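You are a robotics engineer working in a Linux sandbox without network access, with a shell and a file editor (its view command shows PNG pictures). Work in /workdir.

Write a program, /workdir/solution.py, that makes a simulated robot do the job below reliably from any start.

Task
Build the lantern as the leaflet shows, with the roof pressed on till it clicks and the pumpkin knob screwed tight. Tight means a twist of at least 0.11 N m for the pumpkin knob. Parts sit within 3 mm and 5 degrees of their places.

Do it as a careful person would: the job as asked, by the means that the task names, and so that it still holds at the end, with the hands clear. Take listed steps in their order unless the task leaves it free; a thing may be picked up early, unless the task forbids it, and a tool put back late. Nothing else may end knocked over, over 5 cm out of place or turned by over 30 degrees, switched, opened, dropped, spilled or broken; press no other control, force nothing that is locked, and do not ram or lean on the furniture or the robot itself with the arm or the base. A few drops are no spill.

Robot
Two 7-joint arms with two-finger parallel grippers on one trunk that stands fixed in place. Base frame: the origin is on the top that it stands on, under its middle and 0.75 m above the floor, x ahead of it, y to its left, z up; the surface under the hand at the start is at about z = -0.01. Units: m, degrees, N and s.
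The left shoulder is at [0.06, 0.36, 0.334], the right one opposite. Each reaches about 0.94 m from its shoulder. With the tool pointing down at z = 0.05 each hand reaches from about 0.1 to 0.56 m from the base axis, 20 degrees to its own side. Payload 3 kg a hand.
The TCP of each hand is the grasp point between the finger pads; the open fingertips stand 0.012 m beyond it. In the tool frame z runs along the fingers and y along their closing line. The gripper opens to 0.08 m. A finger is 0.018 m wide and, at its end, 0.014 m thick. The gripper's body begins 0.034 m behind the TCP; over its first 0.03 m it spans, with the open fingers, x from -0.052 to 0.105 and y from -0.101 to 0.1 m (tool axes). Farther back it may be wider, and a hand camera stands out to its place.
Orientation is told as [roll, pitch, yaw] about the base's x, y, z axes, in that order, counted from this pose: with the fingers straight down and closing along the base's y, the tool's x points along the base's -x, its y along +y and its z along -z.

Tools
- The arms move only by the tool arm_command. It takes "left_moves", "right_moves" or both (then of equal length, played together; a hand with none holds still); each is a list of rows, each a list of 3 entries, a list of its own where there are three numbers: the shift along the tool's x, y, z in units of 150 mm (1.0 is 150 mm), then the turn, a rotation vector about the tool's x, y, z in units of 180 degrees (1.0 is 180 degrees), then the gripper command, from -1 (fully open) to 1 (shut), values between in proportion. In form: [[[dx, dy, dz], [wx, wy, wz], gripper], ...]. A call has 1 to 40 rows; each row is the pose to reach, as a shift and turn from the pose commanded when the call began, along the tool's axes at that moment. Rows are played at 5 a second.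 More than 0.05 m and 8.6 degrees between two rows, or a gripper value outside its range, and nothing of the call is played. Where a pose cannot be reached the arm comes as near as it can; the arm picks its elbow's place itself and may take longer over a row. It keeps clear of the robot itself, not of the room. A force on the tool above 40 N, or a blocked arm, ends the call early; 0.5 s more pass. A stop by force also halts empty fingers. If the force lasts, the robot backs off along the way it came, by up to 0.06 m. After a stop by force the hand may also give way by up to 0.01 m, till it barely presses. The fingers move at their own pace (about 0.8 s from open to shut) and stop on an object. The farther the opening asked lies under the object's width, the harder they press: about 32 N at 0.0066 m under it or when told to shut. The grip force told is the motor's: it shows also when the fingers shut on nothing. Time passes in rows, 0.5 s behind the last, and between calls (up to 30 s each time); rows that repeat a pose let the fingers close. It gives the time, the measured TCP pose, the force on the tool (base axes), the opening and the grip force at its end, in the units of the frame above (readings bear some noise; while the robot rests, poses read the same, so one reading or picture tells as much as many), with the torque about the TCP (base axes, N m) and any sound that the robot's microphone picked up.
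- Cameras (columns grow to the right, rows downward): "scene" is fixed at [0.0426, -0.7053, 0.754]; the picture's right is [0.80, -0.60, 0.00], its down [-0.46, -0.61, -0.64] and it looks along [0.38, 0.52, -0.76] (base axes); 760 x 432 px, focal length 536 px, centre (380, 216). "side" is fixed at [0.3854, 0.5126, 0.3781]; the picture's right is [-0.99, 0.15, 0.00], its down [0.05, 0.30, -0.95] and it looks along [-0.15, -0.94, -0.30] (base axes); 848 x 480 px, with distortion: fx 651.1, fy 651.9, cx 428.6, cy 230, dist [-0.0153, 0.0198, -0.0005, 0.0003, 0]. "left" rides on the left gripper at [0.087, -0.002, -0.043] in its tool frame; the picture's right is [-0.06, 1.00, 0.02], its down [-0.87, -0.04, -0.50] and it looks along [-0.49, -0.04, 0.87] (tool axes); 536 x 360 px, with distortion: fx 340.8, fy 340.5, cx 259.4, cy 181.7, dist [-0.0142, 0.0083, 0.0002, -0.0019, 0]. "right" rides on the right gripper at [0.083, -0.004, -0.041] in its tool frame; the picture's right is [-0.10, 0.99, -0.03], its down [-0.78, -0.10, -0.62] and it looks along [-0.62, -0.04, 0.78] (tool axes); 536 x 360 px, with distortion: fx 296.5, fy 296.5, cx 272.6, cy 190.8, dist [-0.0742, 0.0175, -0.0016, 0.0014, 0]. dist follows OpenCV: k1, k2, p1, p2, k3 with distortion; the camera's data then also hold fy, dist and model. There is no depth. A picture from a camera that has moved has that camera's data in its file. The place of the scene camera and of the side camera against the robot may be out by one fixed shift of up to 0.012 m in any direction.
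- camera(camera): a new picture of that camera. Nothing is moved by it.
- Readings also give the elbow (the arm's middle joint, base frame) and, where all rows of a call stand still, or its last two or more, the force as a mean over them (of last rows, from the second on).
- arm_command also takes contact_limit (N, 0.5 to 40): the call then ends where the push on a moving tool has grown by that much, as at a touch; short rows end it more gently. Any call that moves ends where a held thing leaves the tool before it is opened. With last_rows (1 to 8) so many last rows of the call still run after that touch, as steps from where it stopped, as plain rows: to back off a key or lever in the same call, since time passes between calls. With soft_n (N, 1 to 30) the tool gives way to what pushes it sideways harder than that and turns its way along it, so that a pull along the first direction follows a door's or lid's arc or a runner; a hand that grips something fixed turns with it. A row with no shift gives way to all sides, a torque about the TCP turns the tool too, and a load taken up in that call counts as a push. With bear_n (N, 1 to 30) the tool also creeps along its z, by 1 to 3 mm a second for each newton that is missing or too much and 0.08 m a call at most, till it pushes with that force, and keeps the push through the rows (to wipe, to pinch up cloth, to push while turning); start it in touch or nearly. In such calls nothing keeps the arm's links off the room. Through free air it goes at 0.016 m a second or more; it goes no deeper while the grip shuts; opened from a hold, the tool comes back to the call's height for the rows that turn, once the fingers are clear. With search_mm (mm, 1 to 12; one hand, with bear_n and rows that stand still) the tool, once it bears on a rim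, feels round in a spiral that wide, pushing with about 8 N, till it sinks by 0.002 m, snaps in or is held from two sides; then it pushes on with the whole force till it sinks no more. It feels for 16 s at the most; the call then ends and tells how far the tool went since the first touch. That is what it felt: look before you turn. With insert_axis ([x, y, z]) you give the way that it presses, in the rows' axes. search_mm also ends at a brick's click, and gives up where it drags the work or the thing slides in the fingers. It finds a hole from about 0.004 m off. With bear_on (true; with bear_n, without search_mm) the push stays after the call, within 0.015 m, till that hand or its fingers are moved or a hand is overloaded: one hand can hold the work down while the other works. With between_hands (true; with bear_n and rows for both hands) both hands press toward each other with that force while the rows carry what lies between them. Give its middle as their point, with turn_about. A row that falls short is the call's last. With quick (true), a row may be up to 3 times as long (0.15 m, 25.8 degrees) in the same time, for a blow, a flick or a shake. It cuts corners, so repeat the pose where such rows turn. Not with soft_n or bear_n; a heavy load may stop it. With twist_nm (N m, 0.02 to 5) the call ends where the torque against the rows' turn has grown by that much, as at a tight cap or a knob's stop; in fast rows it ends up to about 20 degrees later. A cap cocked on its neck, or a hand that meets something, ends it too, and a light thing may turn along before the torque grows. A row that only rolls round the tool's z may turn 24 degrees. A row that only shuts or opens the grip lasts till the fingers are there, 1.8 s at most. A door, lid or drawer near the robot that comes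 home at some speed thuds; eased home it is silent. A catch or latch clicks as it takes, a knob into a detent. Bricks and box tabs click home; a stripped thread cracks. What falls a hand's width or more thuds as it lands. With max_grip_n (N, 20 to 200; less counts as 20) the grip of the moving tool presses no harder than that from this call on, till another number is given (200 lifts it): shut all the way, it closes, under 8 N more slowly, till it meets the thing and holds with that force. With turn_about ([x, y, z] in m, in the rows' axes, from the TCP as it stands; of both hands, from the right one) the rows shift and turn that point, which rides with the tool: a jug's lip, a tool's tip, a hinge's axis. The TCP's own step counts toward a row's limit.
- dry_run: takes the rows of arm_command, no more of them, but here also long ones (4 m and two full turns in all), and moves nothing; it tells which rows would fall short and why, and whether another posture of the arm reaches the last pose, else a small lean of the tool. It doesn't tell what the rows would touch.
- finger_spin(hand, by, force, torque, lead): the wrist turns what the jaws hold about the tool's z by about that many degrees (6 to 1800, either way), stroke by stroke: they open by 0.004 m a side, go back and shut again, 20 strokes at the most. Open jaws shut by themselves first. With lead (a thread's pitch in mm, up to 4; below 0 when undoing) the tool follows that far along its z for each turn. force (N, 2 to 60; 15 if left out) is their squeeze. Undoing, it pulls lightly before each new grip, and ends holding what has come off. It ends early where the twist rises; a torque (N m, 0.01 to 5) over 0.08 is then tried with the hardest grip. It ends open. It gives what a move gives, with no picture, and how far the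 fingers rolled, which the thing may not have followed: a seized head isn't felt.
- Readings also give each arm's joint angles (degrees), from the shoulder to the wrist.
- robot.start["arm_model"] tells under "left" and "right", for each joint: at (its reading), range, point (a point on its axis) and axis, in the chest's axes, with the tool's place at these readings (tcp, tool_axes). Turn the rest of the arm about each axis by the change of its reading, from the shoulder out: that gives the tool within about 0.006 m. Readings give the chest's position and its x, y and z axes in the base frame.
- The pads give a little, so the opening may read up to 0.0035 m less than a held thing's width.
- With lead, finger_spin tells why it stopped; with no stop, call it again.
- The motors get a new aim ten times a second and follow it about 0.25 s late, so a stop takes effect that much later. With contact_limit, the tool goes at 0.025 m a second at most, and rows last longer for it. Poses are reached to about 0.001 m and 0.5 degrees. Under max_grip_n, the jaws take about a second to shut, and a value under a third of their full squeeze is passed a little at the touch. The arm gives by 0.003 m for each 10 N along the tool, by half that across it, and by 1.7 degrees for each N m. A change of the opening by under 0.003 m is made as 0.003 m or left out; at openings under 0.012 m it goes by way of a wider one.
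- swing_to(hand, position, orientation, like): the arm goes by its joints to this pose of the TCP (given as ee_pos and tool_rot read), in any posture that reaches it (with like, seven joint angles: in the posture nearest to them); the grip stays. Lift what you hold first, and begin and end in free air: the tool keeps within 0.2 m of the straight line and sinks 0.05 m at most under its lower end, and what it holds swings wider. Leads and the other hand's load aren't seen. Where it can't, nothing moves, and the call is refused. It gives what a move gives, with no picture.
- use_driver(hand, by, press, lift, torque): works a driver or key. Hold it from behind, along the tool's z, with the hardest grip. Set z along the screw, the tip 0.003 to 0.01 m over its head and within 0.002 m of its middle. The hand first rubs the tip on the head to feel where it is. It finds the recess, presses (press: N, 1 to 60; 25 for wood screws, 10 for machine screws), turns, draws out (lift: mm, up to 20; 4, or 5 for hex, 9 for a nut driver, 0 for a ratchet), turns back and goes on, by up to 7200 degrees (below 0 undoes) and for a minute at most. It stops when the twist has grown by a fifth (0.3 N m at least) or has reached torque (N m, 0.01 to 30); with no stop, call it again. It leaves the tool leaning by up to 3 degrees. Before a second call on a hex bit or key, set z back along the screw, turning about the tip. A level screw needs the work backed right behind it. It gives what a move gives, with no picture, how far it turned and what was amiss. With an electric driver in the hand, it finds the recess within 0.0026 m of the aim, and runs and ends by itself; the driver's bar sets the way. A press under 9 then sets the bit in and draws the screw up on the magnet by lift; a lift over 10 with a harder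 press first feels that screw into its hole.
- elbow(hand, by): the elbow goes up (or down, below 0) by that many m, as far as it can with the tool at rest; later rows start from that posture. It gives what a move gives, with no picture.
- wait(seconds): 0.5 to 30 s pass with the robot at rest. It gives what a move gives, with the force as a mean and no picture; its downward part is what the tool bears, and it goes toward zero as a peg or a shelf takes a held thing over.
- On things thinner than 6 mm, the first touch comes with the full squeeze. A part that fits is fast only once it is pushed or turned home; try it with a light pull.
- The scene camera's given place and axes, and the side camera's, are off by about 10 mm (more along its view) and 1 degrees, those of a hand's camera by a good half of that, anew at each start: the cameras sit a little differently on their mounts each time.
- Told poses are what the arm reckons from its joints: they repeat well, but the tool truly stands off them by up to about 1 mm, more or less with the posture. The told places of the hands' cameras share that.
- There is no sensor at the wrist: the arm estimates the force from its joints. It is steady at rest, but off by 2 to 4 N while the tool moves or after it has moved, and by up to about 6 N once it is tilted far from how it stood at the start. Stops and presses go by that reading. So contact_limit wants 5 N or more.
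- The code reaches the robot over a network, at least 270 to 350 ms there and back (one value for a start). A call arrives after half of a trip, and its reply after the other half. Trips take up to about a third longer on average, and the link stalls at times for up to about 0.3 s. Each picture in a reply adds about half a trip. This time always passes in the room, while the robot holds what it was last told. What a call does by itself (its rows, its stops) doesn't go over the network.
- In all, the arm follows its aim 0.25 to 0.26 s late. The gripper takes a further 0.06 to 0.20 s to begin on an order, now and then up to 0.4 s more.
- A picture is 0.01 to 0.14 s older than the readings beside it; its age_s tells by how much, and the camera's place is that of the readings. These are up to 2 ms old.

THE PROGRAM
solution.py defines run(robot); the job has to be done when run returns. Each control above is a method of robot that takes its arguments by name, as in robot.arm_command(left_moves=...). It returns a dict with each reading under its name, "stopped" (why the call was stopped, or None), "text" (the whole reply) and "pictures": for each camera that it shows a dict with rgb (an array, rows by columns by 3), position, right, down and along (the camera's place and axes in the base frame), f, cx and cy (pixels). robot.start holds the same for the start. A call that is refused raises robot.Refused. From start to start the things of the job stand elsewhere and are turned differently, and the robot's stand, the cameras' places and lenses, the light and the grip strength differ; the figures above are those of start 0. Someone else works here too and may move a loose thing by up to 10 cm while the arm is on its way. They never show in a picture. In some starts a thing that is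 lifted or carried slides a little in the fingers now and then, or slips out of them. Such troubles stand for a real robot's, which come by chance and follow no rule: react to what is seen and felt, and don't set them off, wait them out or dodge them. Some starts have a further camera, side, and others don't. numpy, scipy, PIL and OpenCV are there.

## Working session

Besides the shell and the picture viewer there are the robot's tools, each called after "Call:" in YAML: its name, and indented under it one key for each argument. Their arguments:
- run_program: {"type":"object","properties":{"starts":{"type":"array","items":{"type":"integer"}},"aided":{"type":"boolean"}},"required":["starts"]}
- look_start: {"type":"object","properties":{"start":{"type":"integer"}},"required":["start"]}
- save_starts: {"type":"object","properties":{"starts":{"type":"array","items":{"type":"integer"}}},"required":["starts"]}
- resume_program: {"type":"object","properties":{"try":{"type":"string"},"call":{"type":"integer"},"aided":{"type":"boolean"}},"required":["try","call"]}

Start 0 reads:
time: 0.0
left_ee_pos: [0.5898, -0.1193, 0.265]
left_tool_rot: [0.0, 0.0, 0.0]
left_contact_force: [0.0, 0.0, 0.0]
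left_torque: [0.0, 0.0, 0.0]
left_gripper_width: 0.08
left_gripper_force: 0.0
left_joint angles: [44.6, 33.2, -3.2, 80.9, 1.9, 65.9, 41.1]
left_elbow: [0.236, 0.1931, 0.553]
right_ee_pos: [0.573, -0.3603, 0.2647]
right_tool_rot: [0.0, 0.0, 0.0]
right_contact_force: [0.0, 0.0, 0.0]
right_torque: [0.0, 0.0, 0.0]
right_gripper_width: 0.08
right_gripper_force: 0.1
right_joint angles: [-0.6, -1.2, 0.5, 130.6, 0.0, 50.6, 0.0]
right_elbow: [0.136, -0.3599, 0.6519]
chest position: [0.0, 0.0, 0.3341]
chest axes: [[1.0, 0.0, 0.0], [0.0, 1.0, 0.0], [0.0, 0.0, 1.0]]
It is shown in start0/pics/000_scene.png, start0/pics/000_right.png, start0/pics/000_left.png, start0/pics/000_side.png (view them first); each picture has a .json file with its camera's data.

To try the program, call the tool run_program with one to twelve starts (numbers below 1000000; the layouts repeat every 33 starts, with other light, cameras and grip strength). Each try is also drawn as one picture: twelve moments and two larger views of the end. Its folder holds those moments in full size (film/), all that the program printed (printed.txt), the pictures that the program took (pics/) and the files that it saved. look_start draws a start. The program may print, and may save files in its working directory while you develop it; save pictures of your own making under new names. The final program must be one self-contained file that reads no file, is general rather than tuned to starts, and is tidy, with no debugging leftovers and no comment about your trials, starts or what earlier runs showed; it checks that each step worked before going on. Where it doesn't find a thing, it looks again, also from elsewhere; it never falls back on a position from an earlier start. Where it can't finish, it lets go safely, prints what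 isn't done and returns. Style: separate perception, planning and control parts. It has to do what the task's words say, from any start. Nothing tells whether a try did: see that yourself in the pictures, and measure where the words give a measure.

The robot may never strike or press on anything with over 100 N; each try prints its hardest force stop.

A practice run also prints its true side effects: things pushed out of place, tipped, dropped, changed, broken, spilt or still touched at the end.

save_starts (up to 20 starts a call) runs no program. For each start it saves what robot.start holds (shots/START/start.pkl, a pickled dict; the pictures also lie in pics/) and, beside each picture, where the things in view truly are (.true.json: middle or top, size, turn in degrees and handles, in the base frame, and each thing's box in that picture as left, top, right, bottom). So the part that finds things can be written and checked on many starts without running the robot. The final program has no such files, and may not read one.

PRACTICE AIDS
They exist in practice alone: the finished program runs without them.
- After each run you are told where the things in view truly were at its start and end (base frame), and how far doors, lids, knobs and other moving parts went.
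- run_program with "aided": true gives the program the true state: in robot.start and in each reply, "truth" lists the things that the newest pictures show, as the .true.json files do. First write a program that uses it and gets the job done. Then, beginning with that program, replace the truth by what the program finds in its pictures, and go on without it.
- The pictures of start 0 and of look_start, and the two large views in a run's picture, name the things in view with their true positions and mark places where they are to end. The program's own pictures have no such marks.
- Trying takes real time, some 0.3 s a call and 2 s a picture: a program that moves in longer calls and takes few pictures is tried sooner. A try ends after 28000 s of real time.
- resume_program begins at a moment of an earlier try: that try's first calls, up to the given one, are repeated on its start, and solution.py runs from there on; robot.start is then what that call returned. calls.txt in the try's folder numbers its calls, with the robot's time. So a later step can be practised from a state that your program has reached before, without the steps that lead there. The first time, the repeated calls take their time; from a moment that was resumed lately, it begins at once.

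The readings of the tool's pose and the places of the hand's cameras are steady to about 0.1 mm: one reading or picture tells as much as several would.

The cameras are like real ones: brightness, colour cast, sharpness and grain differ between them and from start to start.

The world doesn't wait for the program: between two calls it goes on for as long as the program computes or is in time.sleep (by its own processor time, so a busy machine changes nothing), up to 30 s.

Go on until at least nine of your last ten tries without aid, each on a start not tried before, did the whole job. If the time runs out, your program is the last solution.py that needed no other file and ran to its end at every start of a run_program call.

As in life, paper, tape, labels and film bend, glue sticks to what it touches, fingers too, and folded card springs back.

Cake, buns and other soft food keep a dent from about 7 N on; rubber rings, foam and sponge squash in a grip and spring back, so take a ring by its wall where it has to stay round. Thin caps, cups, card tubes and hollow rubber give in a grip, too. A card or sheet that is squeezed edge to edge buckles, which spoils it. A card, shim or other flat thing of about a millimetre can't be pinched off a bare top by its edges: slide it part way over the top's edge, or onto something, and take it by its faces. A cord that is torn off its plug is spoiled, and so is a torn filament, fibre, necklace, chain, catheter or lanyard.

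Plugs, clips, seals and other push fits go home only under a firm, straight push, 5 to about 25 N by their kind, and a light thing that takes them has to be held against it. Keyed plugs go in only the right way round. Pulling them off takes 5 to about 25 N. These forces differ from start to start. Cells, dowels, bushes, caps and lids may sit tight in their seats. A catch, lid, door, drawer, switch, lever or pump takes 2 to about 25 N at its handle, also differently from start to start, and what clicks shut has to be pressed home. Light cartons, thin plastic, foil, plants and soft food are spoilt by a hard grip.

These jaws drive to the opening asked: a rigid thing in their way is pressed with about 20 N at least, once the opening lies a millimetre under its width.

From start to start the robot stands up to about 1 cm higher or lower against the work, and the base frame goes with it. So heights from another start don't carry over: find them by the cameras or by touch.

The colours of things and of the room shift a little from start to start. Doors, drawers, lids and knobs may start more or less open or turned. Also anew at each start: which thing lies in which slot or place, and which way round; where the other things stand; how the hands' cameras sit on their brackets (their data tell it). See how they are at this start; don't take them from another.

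```bash
cd /workdir; ls -laR . | head -50; cat start0/pics/*.json; nproc; free -g; python3 -c "import cv2, scipy, numpy; print(cv2.__version__, scipy.__version__, numpy.__version__)"; pip list 2>/dev/null
```

```text
.:
total 16
drwxr-xr-x  4 agent agent 4096 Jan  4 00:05 .
drwxr-xr-x 22 root  root  4096 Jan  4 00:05 ..
drwxr-xr-x  2 agent agent 4096 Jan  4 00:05 pics
drwxr-xr-x  3 agent agent 4096 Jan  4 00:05 start0

./pics:
total 8
drwxr-xr-x 2 agent agent 4096 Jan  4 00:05 .
drwxr-xr-x 4 agent agent 4096 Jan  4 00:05 ..

./start0:
total 12
drwxr-xr-x 3 agent agent 4096 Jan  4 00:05 .
drwxr-xr-x 4 agent agent 4096 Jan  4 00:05 ..
drwxr-xr-x 2 agent agent 4096 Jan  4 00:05 pics

./start0/pics:
total 1592
drwxr-xr-x 2 agent agent   4096 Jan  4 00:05 .
drwxr-xr-x 3 agent agent   4096 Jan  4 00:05 ..
-rw-r--r-- 1 agent agent    278 Jan  1  1970 000_left.json
-rw-r--r-- 1 agent agent 233020 Jan  1  1970 000_left.png
-rw-r--r-- 1 agent agent    277 Jan  1  1970 000_right.json
-rw-r--r-- 1 agent agent 253932 Jan  1  1970 000_right.png
-rw-r--r-- 1 agent agent    198 Jan  1  1970 000_scene.json
-rw-r--r-- 1 agent agent 548171 Jan  1  1970 000_scene.png
-rw-r--r-- 1 agent agent    277 Jan  1  1970 000_side.json
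-rw-r--r-- 1 agent agent 568577 Jan  1  1970 000_side.png
{"position": [0.5027, -0.1204, 0.3089], "right": [0.0557, 0.9983, -0.0181], "down": [0.8665, -0.0394, 0.4975], "along": [0.496, -0.0434, -0.8673], "f": 340.8, "cx": 259.4, "cy": 181.7, "fy": 340.5, "dist": [-0.0142, 0.0083, 0.0002, -0.0019, 0], "model": "radial", "age_s": 0.08}{"position": [0.4899, -0.3629, 0.3048], "right": [0.1044, 0.994, 0.031], "down": [0.7745, -0.1008, 0.6245], "along": [0.6239, -0.0412, -0.7804], "f": 296.5, "cx": 272.6, "cy": 190.8, "fy": 296.5, "dist": [-0.0742, 0.0175, -0.0016, 0.0014, 0], "model": "radial", "age_s": 0.105}{"position": [0.0426, -0.7053, 0.754], "right": [0.8029, -0.5961, 0.0], "down": [-0.4558, -0.6139, -0.6445], "along": [0.3842, 0.5175, -0.7646], "f": 536.4, "cx": 380.0, "cy": 216.0, "age_s": 0.084}{"position": [0.3854, 0.5126, 0.3781], "right": [-0.9882, 0.1535, 0.0], "down": [0.0463, 0.2982, -0.9534], "along": [-0.1463, -0.9421, -0.3017], "f": 651.1, "cx": 428.6, "cy": 230.0, "fy": 651.9, "dist": [-0.0153, 0.0198, -0.0005, 0.0003, 0], "model": "radial", "age_s": 0.114}2
               total        used        free      shared  buff/cache   available
Mem:               3           0           3           0           0           3
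Swap:              0           0           0
4.12.0 1.16.1 2.3.5
```

View /workdir/start0/pics/000_scene.png

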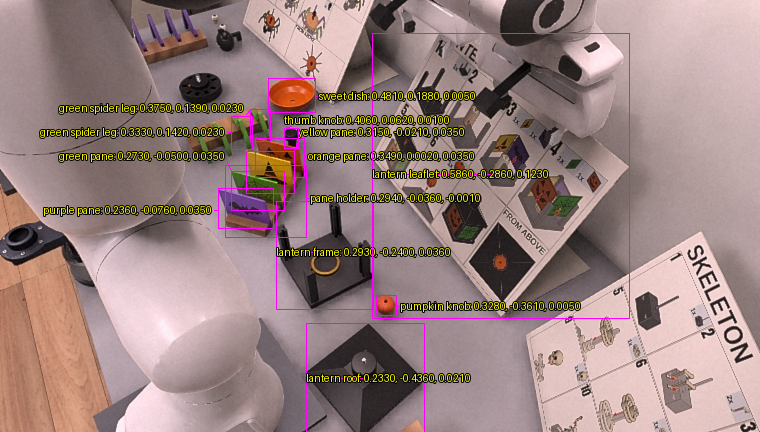

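View /workdir/start0/pics/000_right.png

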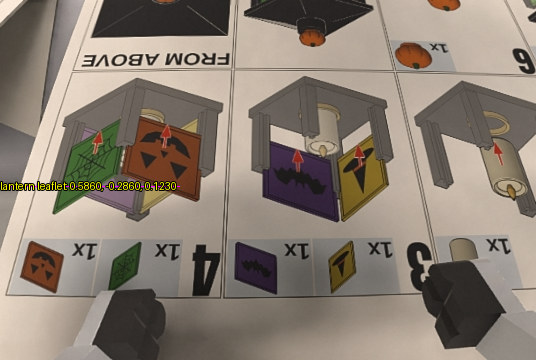

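View /workdir/start0/pics/000_left.png

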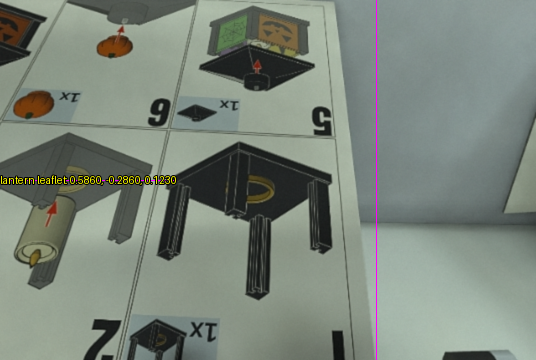

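View /workdir/start0/pics/000_side.png

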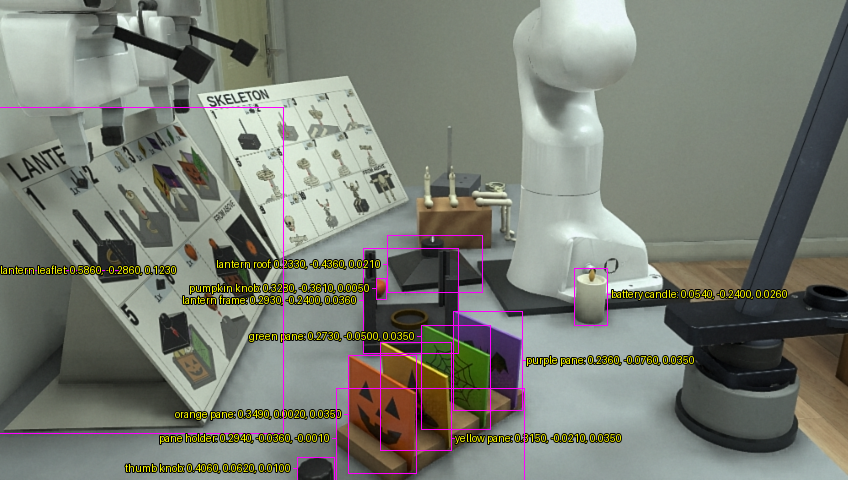

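Call:
save_starts:
  starts: [0,1,2,3,4,5,6,7,8,9,10,11,12,13,14,15,16,17,18,19]

```text
shots/0: start.pkl, pics/000_scene.true.json, pics/000_right.true.json, pics/000_left.true.json, pics/000_side.true.json
shots/1: start.pkl, pics/000_scene.true.json, pics/000_right.true.json, pics/000_left.true.json, pics/000_side.true.json
shots/2: start.pkl, pics/000_scene.true.json, pics/000_right.true.json, pics/000_left.true.json, pics/000_side.true.json
shots/3: start.pkl, pics/000_scene.true.json, pics/000_right.true.json, pics/000_left.true.json, pics/000_side.true.json
shots/4: start.pkl, pics/000_scene.true.json, pics/000_right.true.json, pics/000_left.true.json, pics/000_side.true.json
shots/5: start.pkl, pics/000_scene.true.json, pics/000_right.true.json, pics/000_left.true.json, pics/000_side.true.json
shots/6: start.pkl, pics/000_scene.true.json, pics/000_right.true.json, pics/000_left.true.json, pics/000_side.true.json
shots/7: start.pkl, pics/000_scene.true.json, pics/000_right.true.json, pics/000_left.true.json, pics/000_side.true.json
shots/8: start.pkl, pics/000_scene.true.json, pics/000_right.true.json, pics/000_left.true.json, pics/000_side.true.json
shots/9: start.pkl, pics/000_scene.true.json, pics/000_right.true.json, pics/000_left.true.json, pics/000_side.true.json
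shots/10: start.pkl, pics/000_scene.true.json, pics/000_right.true.json, pics/000_left.true.json, pics/000_side.true.json
shots/11: start.pkl, pics/000_scene.true.json, pics/000_right.true.json, pics/000_left.true.json, pics/000_side.true.json
shots/12: start.pkl, pics/000_scene.true.json, pics/000_right.true.json, pics/000_left.true.json, pics/000_side.true.json
shots/13: start.pkl, pics/000_scene.true.json, pics/000_right.true.json, pics/000_left.true.json, pics/000_side.true.json
shots/14: start.pkl, pics/000_scene.true.json, pics/000_right.true.json, pics/000_left.true.json, pics/000_side.true.json
shots/15: start.pkl, pics/000_scene.true.json, pics/000_right.true.json, pics/000_left.true.json, pics/000_side.true.json
shots/16: start.pkl, pics/000_scene.true.json, pics/000_right.true.json, pics/000_left.true.json, pics/000_side.true.json
shots/17: start.pkl, pics/000_scene.true.json, pics/000_right.true.json, pics/000_left.true.json, pics/000_side.true.json
shots/18: start.pkl, pics/000_scene.true.json, pics/000_right.true.json, pics/000_left.true.json, pics/000_side.true.json
shots/19: start.pkl, pics/000_scene.true.json, pics/000_right.true.json, pics/000_left.true.json, pics/000_side.true.json
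```

```bash
cd /workdir; ls -R shots | head -40; cat shots/0/pics/*.true.json
```

```text
shots:
0
1
10
11
12
13
14
15
16
17
18
19
2
3
4
5
6
7
8
9

shots/0:
pics
start.pkl

shots/0/pics:
000_left.json
000_left.png
000_left.true.json
000_right.json
000_right.png
000_right.true.json
000_scene.json
000_scene.png
000_scene.true.json
000_side.json
000_side.png
000_side.true.json

{"time_s": 0.0, "things": [{"name": "lantern frame", "centre": [0.293, -0.24, 0.036], "size": [0.116, 0.116, 0.092], "yaw": -95.0, "tilt": 0, "foot_top_z": [-0.01, 0.082]}, {"name": "battery candle", "centre": [0.054, -0.24, 0.026], "size": [0.038, 0.038, 0.071], "yaw": -137.0, "tilt": 0, "foot_top_z": [-0.01, 0.061]}, {"name": "orange pane", "centre": [0.349, 0.002, 0.035], "size": [0.089, 0.003, 0.077], "yaw": 125.0, "tilt": 3, "foot_top_z": [-0.004, 0.074]}, {"name": "green pane", "centre": [0.273, -0.05, 0.035], "size": [0.089, 0.003, 0.077], "yaw": -55.0, "tilt": 3, "foot_top_z": [-0.004, 0.074]}, {"name": "purple pane", "centre": [0.236, -0.076, 0.035], "size": [0.089, 0.003, 0.077], "yaw": -55.0, "tilt": 3, "foot_top_z": [-0.004, 0.074]}, {"name": "yellow pane", "centre": [0.315, -0.021, 0.035], "size": [0.089, 0.003, 0.077], "yaw": 125.0, "tilt": 3, "foot_top_z": [-0.004, 0.074]}, {"name": "lantern roof", "centre": [0.233, -0.436, 0.021], "size": [0.122, 0.122, 0.062], "yaw": -85.0, "tilt": 0, "foot_top_z": [-0.01, 0.052]}, {"name": "pumpkin knob", "centre": [0.328, -0.361, 0.005], "size": [0.031, 0.031, 0.029], "yaw": -142.0, "tilt": 0, "foot_top_z": [-0.01, 0.019]}, {"name": "lantern leaflet", "centre": [0.586, -0.286, 0.123], "size": [0.42, 0.193, 0.265], "yaw": -97.0, "tilt": 0, "foot_top_z": [-0.01, 0.256], "box": [-23, -6, 376, 369]}, {"name": "thumb knob", "centre": [0.406, 0.062, 0.01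], "size": [0.028, 0.028, 0.039], "yaw": 81.0, "tilt": 0, "foot_top_z": [-0.01, 0.029]}, {"name": "pane holder", "centre": [0.294, -0.036, -0.001], "size": [0.08, 0.176, 0.018], "yaw": -55.0, "tilt": 0, "foot_top_z": [-0.01, 0.008]}, {"name": "green spider leg", "centre": [0.375, 0.139, 0.023], "size": [0.078, 0.008, 0.062], "yaw": -95.0, "tilt": 2, "foot_top_z": [-0.01, 0.055]}, {"name": "sweet dish", "centre": [0.481, 0.188, 0.005], "size": [0.104, 0.101, 0.029], "yaw": 85.0, "tilt": 0, "foot_top_z": [-0.01, 0.019]}, {"name": "green spider leg", "centre": [0.333, 0.142, 0.023], "size": [0.078, 0.008, 0.062], "yaw": -95.0, "tilt": 2, "foot_top_z": [-0.01, 0.055]}]}{"time_s": 0.0, "things": [{"name": "lantern frame", "centre": [0.293, -0.24, 0.036], "size": [0.116, 0.116, 0.092], "yaw": -95.0, "tilt": 0, "foot_top_z": [-0.01, 0.082]}, {"name": "battery candle", "centre": [0.054, -0.24, 0.026], "size": [0.038, 0.038, 0.071], "yaw": -137.0, "tilt": 0, "foot_top_z": [-0.01, 0.061]}, {"name": "orange pane", "centre": [0.349, 0.002, 0.035], "size": [0.089, 0.003, 0.077], "yaw": 125.0, "tilt": 3, "foot_top_z": [-0.004, 0.074]}, {"name": "green pane", "centre": [0.273, -0.05, 0.035], "size": [0.089, 0.003, 0.077], "yaw": -55.0, "tilt": 3, "foot_top_z": [-0.004, 0.074]}, {"name": "purple pane", "centre": [0.236, -0.076, 0.035], "size": [0.089, 0.003, 0.077], "yaw": -55.0, "tilt": 3, "foot_top_z": [-0.004, 0.074]}, {"name": "yellow pane", "centre": [0.315, -0.021, 0.035], "size": [0.089, 0.003, 0.077], "yaw": 125.0, "tilt": 3, "foot_top_z": [-0.004, 0.074]}, {"name": "lantern roof", "centre": [0.233, -0.436, 0.021], "size": [0.122, 0.122, 0.062], "yaw": -85.0, "tilt": 0, "foot_top_z": [-0.01, 0.052]}, {"name": "pumpkin knob", "centre": [0.328, -0.361, 0.005], "size": [0.031, 0.031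, 0.029], "yaw": -142.0, "tilt": 0, "foot_top_z": [-0.01, 0.019]}, {"name": "lantern leaflet", "centre": [0.586, -0.286, 0.123], "size": [0.42, 0.193, 0.265], "yaw": -97.0, "tilt": 0, "foot_top_z": [-0.01, 0.256], "box": [-12, -2, 561, 372]}, {"name": "thumb knob", "centre": [0.406, 0.062, 0.01], "size": [0.028, 0.028, 0.039], "yaw": 81.0, "tilt": 0, "foot_top_z": [-0.01, 0.029]}, {"name": "pane holder", "centre": [0.294, -0.036, -0.001], "size": [0.08, 0.176, 0.018], "yaw": -55.0, "tilt": 0, "foot_top_z": [-0.01, 0.008]}, {"name": "green spider leg", "centre": [0.375, 0.139, 0.023], "size": [0.078, 0.008, 0.062], "yaw": -95.0, "tilt": 2, "foot_top_z": [-0.01, 0.055]}, {"name": "sweet dish", "centre": [0.481, 0.188, 0.005], "size": [0.104, 0.101, 0.029], "yaw": 85.0, "tilt": 0, "foot_top_z": [-0.01, 0.019]}, {"name": "green spider leg", "centre": [0.333, 0.142, 0.023], "size": [0.078, 0.008, 0.062], "yaw": -95.0, "tilt": 2, "foot_top_z": [-0.01, 0.055]}]}{"time_s": 0.0, "things": [{"name": "lantern frame", "centre": [0.293, -0.24, 0.036], "size": [0.116, 0.116, 0.092], "yaw": -95.0, "tilt": 0, "foot_top_z": [-0.01, 0.082], "box": [276, 201, 373, 309]}, {"name": "battery candle", "centre": [0.054, -0.24, 0.026], "size": [0.038, 0.038, 0.071], "yaw": -137.0, "tilt": 0, "foot_top_z": [-0.01, 0.061]}, {"name": "orange pane", "centre": [0.349, 0.002, 0.035], "size": [0.089, 0.003, 0.077], "yaw": 125.0, "tilt": 3, "foot_top_z": [-0.004, 0.074], "box": [255, 138, 304, 177]}, {"name": "green pane", "centre": [0.273, -0.05, 0.035], "size": [0.089, 0.003, 0.077], "yaw": -55.0, "tilt": 3, "foot_top_z": [-0.004, 0.074], "box": [231, 171, 284, 210]}, {"name": "purple pane", "centre": [0.236, -0.076, 0.035], "size": [0.089, 0.003, 0.077], "yaw": -55.0, "tilt": 3, "foot_top_z": [-0.004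, 0.074], "box": [218, 188, 273, 228]}, {"name": "yellow pane", "centre": [0.315, -0.021, 0.035], "size": [0.089, 0.003, 0.077], "yaw": 125.0, "tilt": 3, "foot_top_z": [-0.004, 0.074], "box": [246, 151, 294, 193]}, {"name": "lantern roof", "centre": [0.233, -0.436, 0.021], "size": [0.122, 0.122, 0.062], "yaw": -85.0, "tilt": 0, "foot_top_z": [-0.01, 0.052], "box": [306, 323, 424, 432]}, {"name": "pumpkin knob", "centre": [0.328, -0.361, 0.005], "size": [0.031, 0.031, 0.029], "yaw": -142.0, "tilt": 0, "foot_top_z": [-0.01, 0.019], "box": [376, 295, 396, 315]}, {"name": "lantern leaflet", "centre": [0.586, -0.286, 0.123], "size": [0.42, 0.193, 0.265], "yaw": -97.0, "tilt": 0, "foot_top_z": [-0.01, 0.256], "box": [372, 33, 629, 318]}, {"name": "thumb knob", "centre": [0.406, 0.062, 0.01], "size": [0.028, 0.028, 0.039], "yaw": 81.0, "tilt": 0, "foot_top_z": [-0.01, 0.029], "box": [284, 128, 298, 148]}, {"name": "pane holder", "centre": [0.294, -0.036, -0.001], "size": [0.08, 0.176, 0.018], "yaw": -55.0, "tilt": 0, "foot_top_z": [-0.01, 0.008], "box": [225, 165, 306, 237]}, {"name": "green spider leg", "centre": [0.375, 0.139, 0.023], "size": [0.078, 0.008, 0.062], "yaw": -95.0, "tilt": 2, "foot_top_z": [-0.01, 0.055], "box": [250, 109, 270, 141]}, {"name": "sweet dish", "centre": [0.481, 0.188, 0.005], "size": [0.104, 0.101, 0.029], "yaw": 85.0, "tilt": 0, "foot_top_z": [-0.01, 0.019], "box": [268, 78, 315, 112]}, {"name": "green spider leg", "centre": [0.333, 0.142, 0.023], "size": [0.078, 0.008, 0.062], "yaw": -95.0, "tilt": 2, "foot_top_z": [-0.01, 0.055], "box": [231, 116, 252, 149]}]}{"time_s": 0.0, "things": [{"name": "lantern frame", "centre": [0.293, -0.24, 0.036], "size": [0.116, 0.116, 0.092], "yaw": -95.0, "tilt": 0, "foot_top_z": [-0.01, 0.082], "box": [363, 248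, 458, 353]}, {"name": "battery candle", "centre": [0.054, -0.24, 0.026], "size": [0.038, 0.038, 0.071], "yaw": -137.0, "tilt": 0, "foot_top_z": [-0.01, 0.061], "box": [574, 268, 607, 325]}, {"name": "orange pane", "centre": [0.349, 0.002, 0.035], "size": [0.089, 0.003, 0.077], "yaw": 125.0, "tilt": 3, "foot_top_z": [-0.004, 0.074], "box": [348, 355, 416, 473]}, {"name": "green pane", "centre": [0.273, -0.05, 0.035], "size": [0.089, 0.003, 0.077], "yaw": -55.0, "tilt": 3, "foot_top_z": [-0.004, 0.074], "box": [421, 325, 490, 429]}, {"name": "purple pane", "centre": [0.236, -0.076, 0.035], "size": [0.089, 0.003, 0.077], "yaw": -55.0, "tilt": 3, "foot_top_z": [-0.004, 0.074], "box": [453, 311, 522, 410]}, {"name": "yellow pane", "centre": [0.315, -0.021, 0.035], "size": [0.089, 0.003, 0.077], "yaw": 125.0, "tilt": 3, "foot_top_z": [-0.004, 0.074], "box": [380, 342, 451, 450]}, {"name": "lantern roof", "centre": [0.233, -0.436, 0.021], "size": [0.122, 0.122, 0.062], "yaw": -85.0, "tilt": 0, "foot_top_z": [-0.01, 0.052], "box": [387, 235, 482, 292]}, {"name": "pumpkin knob", "centre": [0.328, -0.361, 0.005], "size": [0.031, 0.031, 0.029], "yaw": -142.0, "tilt": 0, "foot_top_z": [-0.01, 0.019], "box": [376, 278, 386, 299]}, {"name": "lantern leaflet", "centre": [0.586, -0.286, 0.123], "size": [0.42, 0.193, 0.265], "yaw": -97.0, "tilt": 0, "foot_top_z": [-0.01, 0.256], "box": [-11, 107, 283, 433]}, {"name": "thumb knob", "centre": [0.406, 0.062, 0.01], "size": [0.028, 0.028, 0.039], "yaw": 81.0, "tilt": 0, "foot_top_z": [-0.01, 0.029], "box": [297, 457, 334, 483]}, {"name": "pane holder", "centre": [0.294, -0.036, -0.001], "size": [0.08, 0.176, 0.018], "yaw": -55.0, "tilt": 0, "foot_top_z": [-0.01, 0.008], "box": [336, 388, 524, 483]}, {"name": "green spider leg", "centre": [0.375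, 0.139, 0.023], "size": [0.078, 0.008, 0.062], "yaw": -95.0, "tilt": 2, "foot_top_z": [-0.01, 0.055]}, {"name": "sweet dish", "centre": [0.481, 0.188, 0.005], "size": [0.104, 0.101, 0.029], "yaw": 85.0, "tilt": 0, "foot_top_z": [-0.01, 0.019]}, {"name": "green spider leg", "centre": [0.333, 0.142, 0.023], "size": [0.078, 0.008, 0.062], "yaw": -95.0, "tilt": 2, "foot_top_z": [-0.01, 0.055]}]}
```

Call:
save_starts:
  starts: [20,21,22,23,24,25,26,27,28,29,30,31,32,33,34,35,66,99]

```text
shots/20: start.pkl, pics/000_scene.true.json, pics/000_right.true.json, pics/000_left.true.json, pics/000_side.true.json
shots/21: start.pkl, pics/000_scene.true.json, pics/000_right.true.json, pics/000_left.true.json, pics/000_side.true.json
shots/22: start.pkl, pics/000_scene.true.json, pics/000_right.true.json, pics/000_left.true.json, pics/000_side.true.json
shots/23: start.pkl, pics/000_scene.true.json, pics/000_right.true.json, pics/000_left.true.json, pics/000_side.true.json
shots/24: start.pkl, pics/000_scene.true.json, pics/000_right.true.json, pics/000_left.true.json, pics/000_side.true.json
shots/25: start.pkl, pics/000_scene.true.json, pics/000_right.true.json, pics/000_left.true.json, pics/000_side.true.json
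shots/26: start.pkl, pics/000_scene.true.json, pics/000_right.true.json, pics/000_left.true.json, pics/000_side.true.json
shots/27: start.pkl, pics/000_scene.true.json, pics/000_right.true.json, pics/000_left.true.json, pics/000_side.true.json
shots/28: start.pkl, pics/000_scene.true.json, pics/000_right.true.json, pics/000_left.true.json, pics/000_side.true.json
shots/29: start.pkl, pics/000_scene.true.json, pics/000_right.true.json, pics/000_left.true.json, pics/000_side.true.json
shots/30: start.pkl, pics/000_scene.true.json, pics/000_right.true.json, pics/000_left.true.json, pics/000_side.true.json
shots/31: start.pkl, pics/000_scene.true.json, pics/000_right.true.json, pics/000_left.true.json, pics/000_side.true.json
shots/32: start.pkl, pics/000_scene.true.json, pics/000_right.true.json, pics/000_left.true.json, pics/000_side.true.json
shots/33: start.pkl, pics/000_scene.true.json, pics/000_right.true.json, pics/000_left.true.json, pics/000_side.true.json
shots/34: start.pkl, pics/000_scene.true.json, pics/000_right.true.json, pics/000_left.true.json, pics/000_side.true.json
shots/35: start.pkl, pics/000_scene.true.json, pics/000_right.true.json, pics/000_left.true.json, pics/000_side.true.json
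shots/66: start.pkl, pics/000_scene.true.json, pics/000_right.true.json, pics/000_left.true.json, pics/000_side.true.json
shots/99: start.pkl, pics/000_scene.true.json, pics/000_right.true.json, pics/000_left.true.json, pics/000_side.true.json
```

```bash
cd /workdir; cat > t1.py <<'E'
import json,pickle,glob,os
import numpy as np
s=pickle.load(open('shots/0/start.pkl','rb'))
for k,v in s.items():
    if k!='pictures': print(k,repr(v))
for k,v in s['pictures'].items():
    print(k,{a:(b if a!='rgb' else b.shape) for a,b in v.items()})
E
python3 t1.py
```

```text
stopped None
text 'time: 0.0\nleft_ee_pos: [0.5898, -0.1193, 0.265]\nleft_tool_rot: [0.0, 0.0, 0.0]\nleft_contact_force: [0.0, 0.0, 0.0]\nleft_torque: [0.0, 0.0, 0.0]\nleft_gripper_width: 0.08\nleft_gripper_force: 0.0\nleft_joint angles: [44.6, 33.2, -3.2, 80.9, 1.9, 65.9, 41.1]\nleft_elbow: [0.236, 0.1931, 0.553]\nright_ee_pos: [0.573, -0.3603, 0.2647]\nright_tool_rot: [0.0, 0.0, 0.0]\nright_contact_force: [0.0, 0.0, 0.0]\nright_torque: [0.0, 0.0, 0.0]\nright_gripper_width: 0.08\nright_gripper_force: 0.1\nright_joint angles: [-0.6, -1.2, 0.5, 130.6, 0.0, 50.6, 0.0]\nright_elbow: [0.136, -0.3599, 0.6519]\nchest position: [0.0, 0.0, 0.3341]\nchest axes: [[1.0, 0.0, 0.0], [0.0, 1.0, 0.0], [0.0, 0.0, 1.0]]'
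time 0.0
left_ee_pos [0.5898, -0.1193, 0.265]
left_tool_rot [0.0, 0.0, 0.0]
left_contact_force [0.0, 0.0, 0.0]
left_torque [0.0, 0.0, 0.0]
left_gripper_width 0.08
left_gripper_force 0.0
left_joint angles [44.6, 33.2, -3.2, 80.9, 1.9, 65.9, 41.1]
left_elbow [0.236, 0.1931, 0.553]
right_ee_pos [0.573, -0.3603, 0.2647]
right_tool_rot [0.0, 0.0, 0.0]
right_contact_force [0.0, 0.0, 0.0]
right_torque [0.0, 0.0, 0.0]
right_gripper_width 0.08
right_gripper_force 0.1
right_joint angles [-0.6, -1.2, 0.5, 130.6, 0.0, 50.6, 0.0]
right_elbow [0.136, -0.3599, 0.6519]
chest position [0.0, 0.0, 0.3341]
chest axes [[1.0, 0.0, 0.0], [0.0, 1.0, 0.0], [0.0, 0.0, 1.0]]
arm_model {'left': {'at': [44.56, 33.23, -3.18, 80.9, 1.91, 65.91, 41.11], 'range': [[-164.0, 164.0], [-99.0, 99.0], [-164.0, 164.0], [6.0, 174.0], [-164.0, 164.0], [-33.0, 179.0], [-209.0, 119.0]], 'point': [[0.06, 0.36, 0.0], [0.06, 0.36, 0.0], [0.1834, 0.2385, 0.2644], [0.2357, 0.1934, 0.2192], [0.5233, -0.0613, 0.1378], [0.5233, -0.0613, 0.1378], [0.5897, -0.1192, 0.0309]], 'axis': [[0.0, 0.0, -1.0], [0.7016, 0.7125, 0.0], [-0.3905, 0.3845, -0.8365], [0.6675, 0.744, 0.0304], [-0.6878, 0.6004, 0.408], [0.6576, 0.7534, -0.0001], [-0.0001, 0.0002, 1.0]], 'slides': [False, False, False, False, False, False, False], 'tcp': [0.5897, -0.1192, -0.0691], 'tool_axes': [[-1.0, 0.0001, -0.0001], [0.0001, 1.0, -0.0002], [0.0001, -0.0002, -1.0]]}, 'right': {'at': [-0.56, -1.17, 0.53, 130.57, 0.03, 50.6, -0.01], 'range': [[-164.0, 164.0], [-99.0, 99.0], [-164.0, 164.0], [6.0, 174.0], [-164.0, 164.0], [-33.0, 179.0], [-209.0, 119.0]], 'point': [[0.06, -0.36, 0.0], [0.06, -0.36, 0.0], [0.0535, -0.3599, 0.316], [0.136, -0.36, 0.3177], [0.4851, -0.3602, 0.1377], [0.4851, -0.3602, 0.1377], [0.5731, -0.3602, 0.0307]], 'axis': [[0.0, 0.0, 1.0],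 [0.0097, 1.0, 0.0], [-0.0204, 0.0002, 0.9998], [0.0004, 1.0, -0.0002], [0.7727, -0.0004, -0.6347], [0.0007, 1.0, 0.0002], [0.0, 0.0002, -1.0]], 'slides': [False, False, False, False, False, False, False], 'tcp': [0.5731, -0.3602, -0.0693], 'tool_axes': [[-1.0, 0.0006, 0.0], [0.0006, 1.0, 0.0002], [0.0, 0.0002, -1.0]]}}
scene {'position': array([ 0.0426, -0.7053,  0.754 ]), 'right': array([ 0.8029, -0.5961,  0.    ]), 'down': array([-0.4558, -0.6139, -0.6445]), 'along': array([ 0.3842,  0.5175, -0.7646]), 'f': 536.4, 'cx': 380.0, 'cy': 216.0, 'age_s': 0.084, 'rgb': (432, 760, 3)}
right {'position': array([ 0.4899, -0.3629,  0.3048]), 'right': array([0.1044, 0.994 , 0.031 ]), 'down': array([ 0.7745, -0.1008,  0.6245]), 'along': array([ 0.6239, -0.0412, -0.7804]), 'f': 296.5, 'cx': 272.6, 'cy': 190.8, 'fy': 296.5, 'dist': array([-0.0742,  0.0175, -0.0016,  0.0014,  0.    ]), 'model': 'radial', 'age_s': 0.105, 'rgb': (360, 536, 3)}
left {'position': array([ 0.5027, -0.1204,  0.3089]), 'right': array([ 0.0557,  0.9983, -0.0181]), 'down': array([ 0.8665, -0.0394,  0.4975]), 'along': array([ 0.496 , -0.0434, -0.8673]), 'f': 340.8, 'cx': 259.4, 'cy': 181.7, 'fy': 340.5, 'dist': array([-0.0142,  0.0083,  0.0002, -0.0019,  0.    ]), 'model': 'radial', 'age_s': 0.08, 'rgb': (360, 536, 3)}
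side {'position': array([0.3854, 0.5126, 0.3781]), 'right': array([-0.9882,  0.1535,  0.    ]), 'down': array([ 0.0463,  0.2982, -0.9534]), 'along': array([-0.1463, -0.9421, -0.3017]), 'f': 651.1, 'cx': 428.6, 'cy': 230.0, 'fy': 651.9, 'dist': array([-0.0153,  0.0198, -0.0005,  0.0003,  0.    ]), 'model': 'radial', 'age_s': 0.114, 'rgb': (480, 848, 3)}
```

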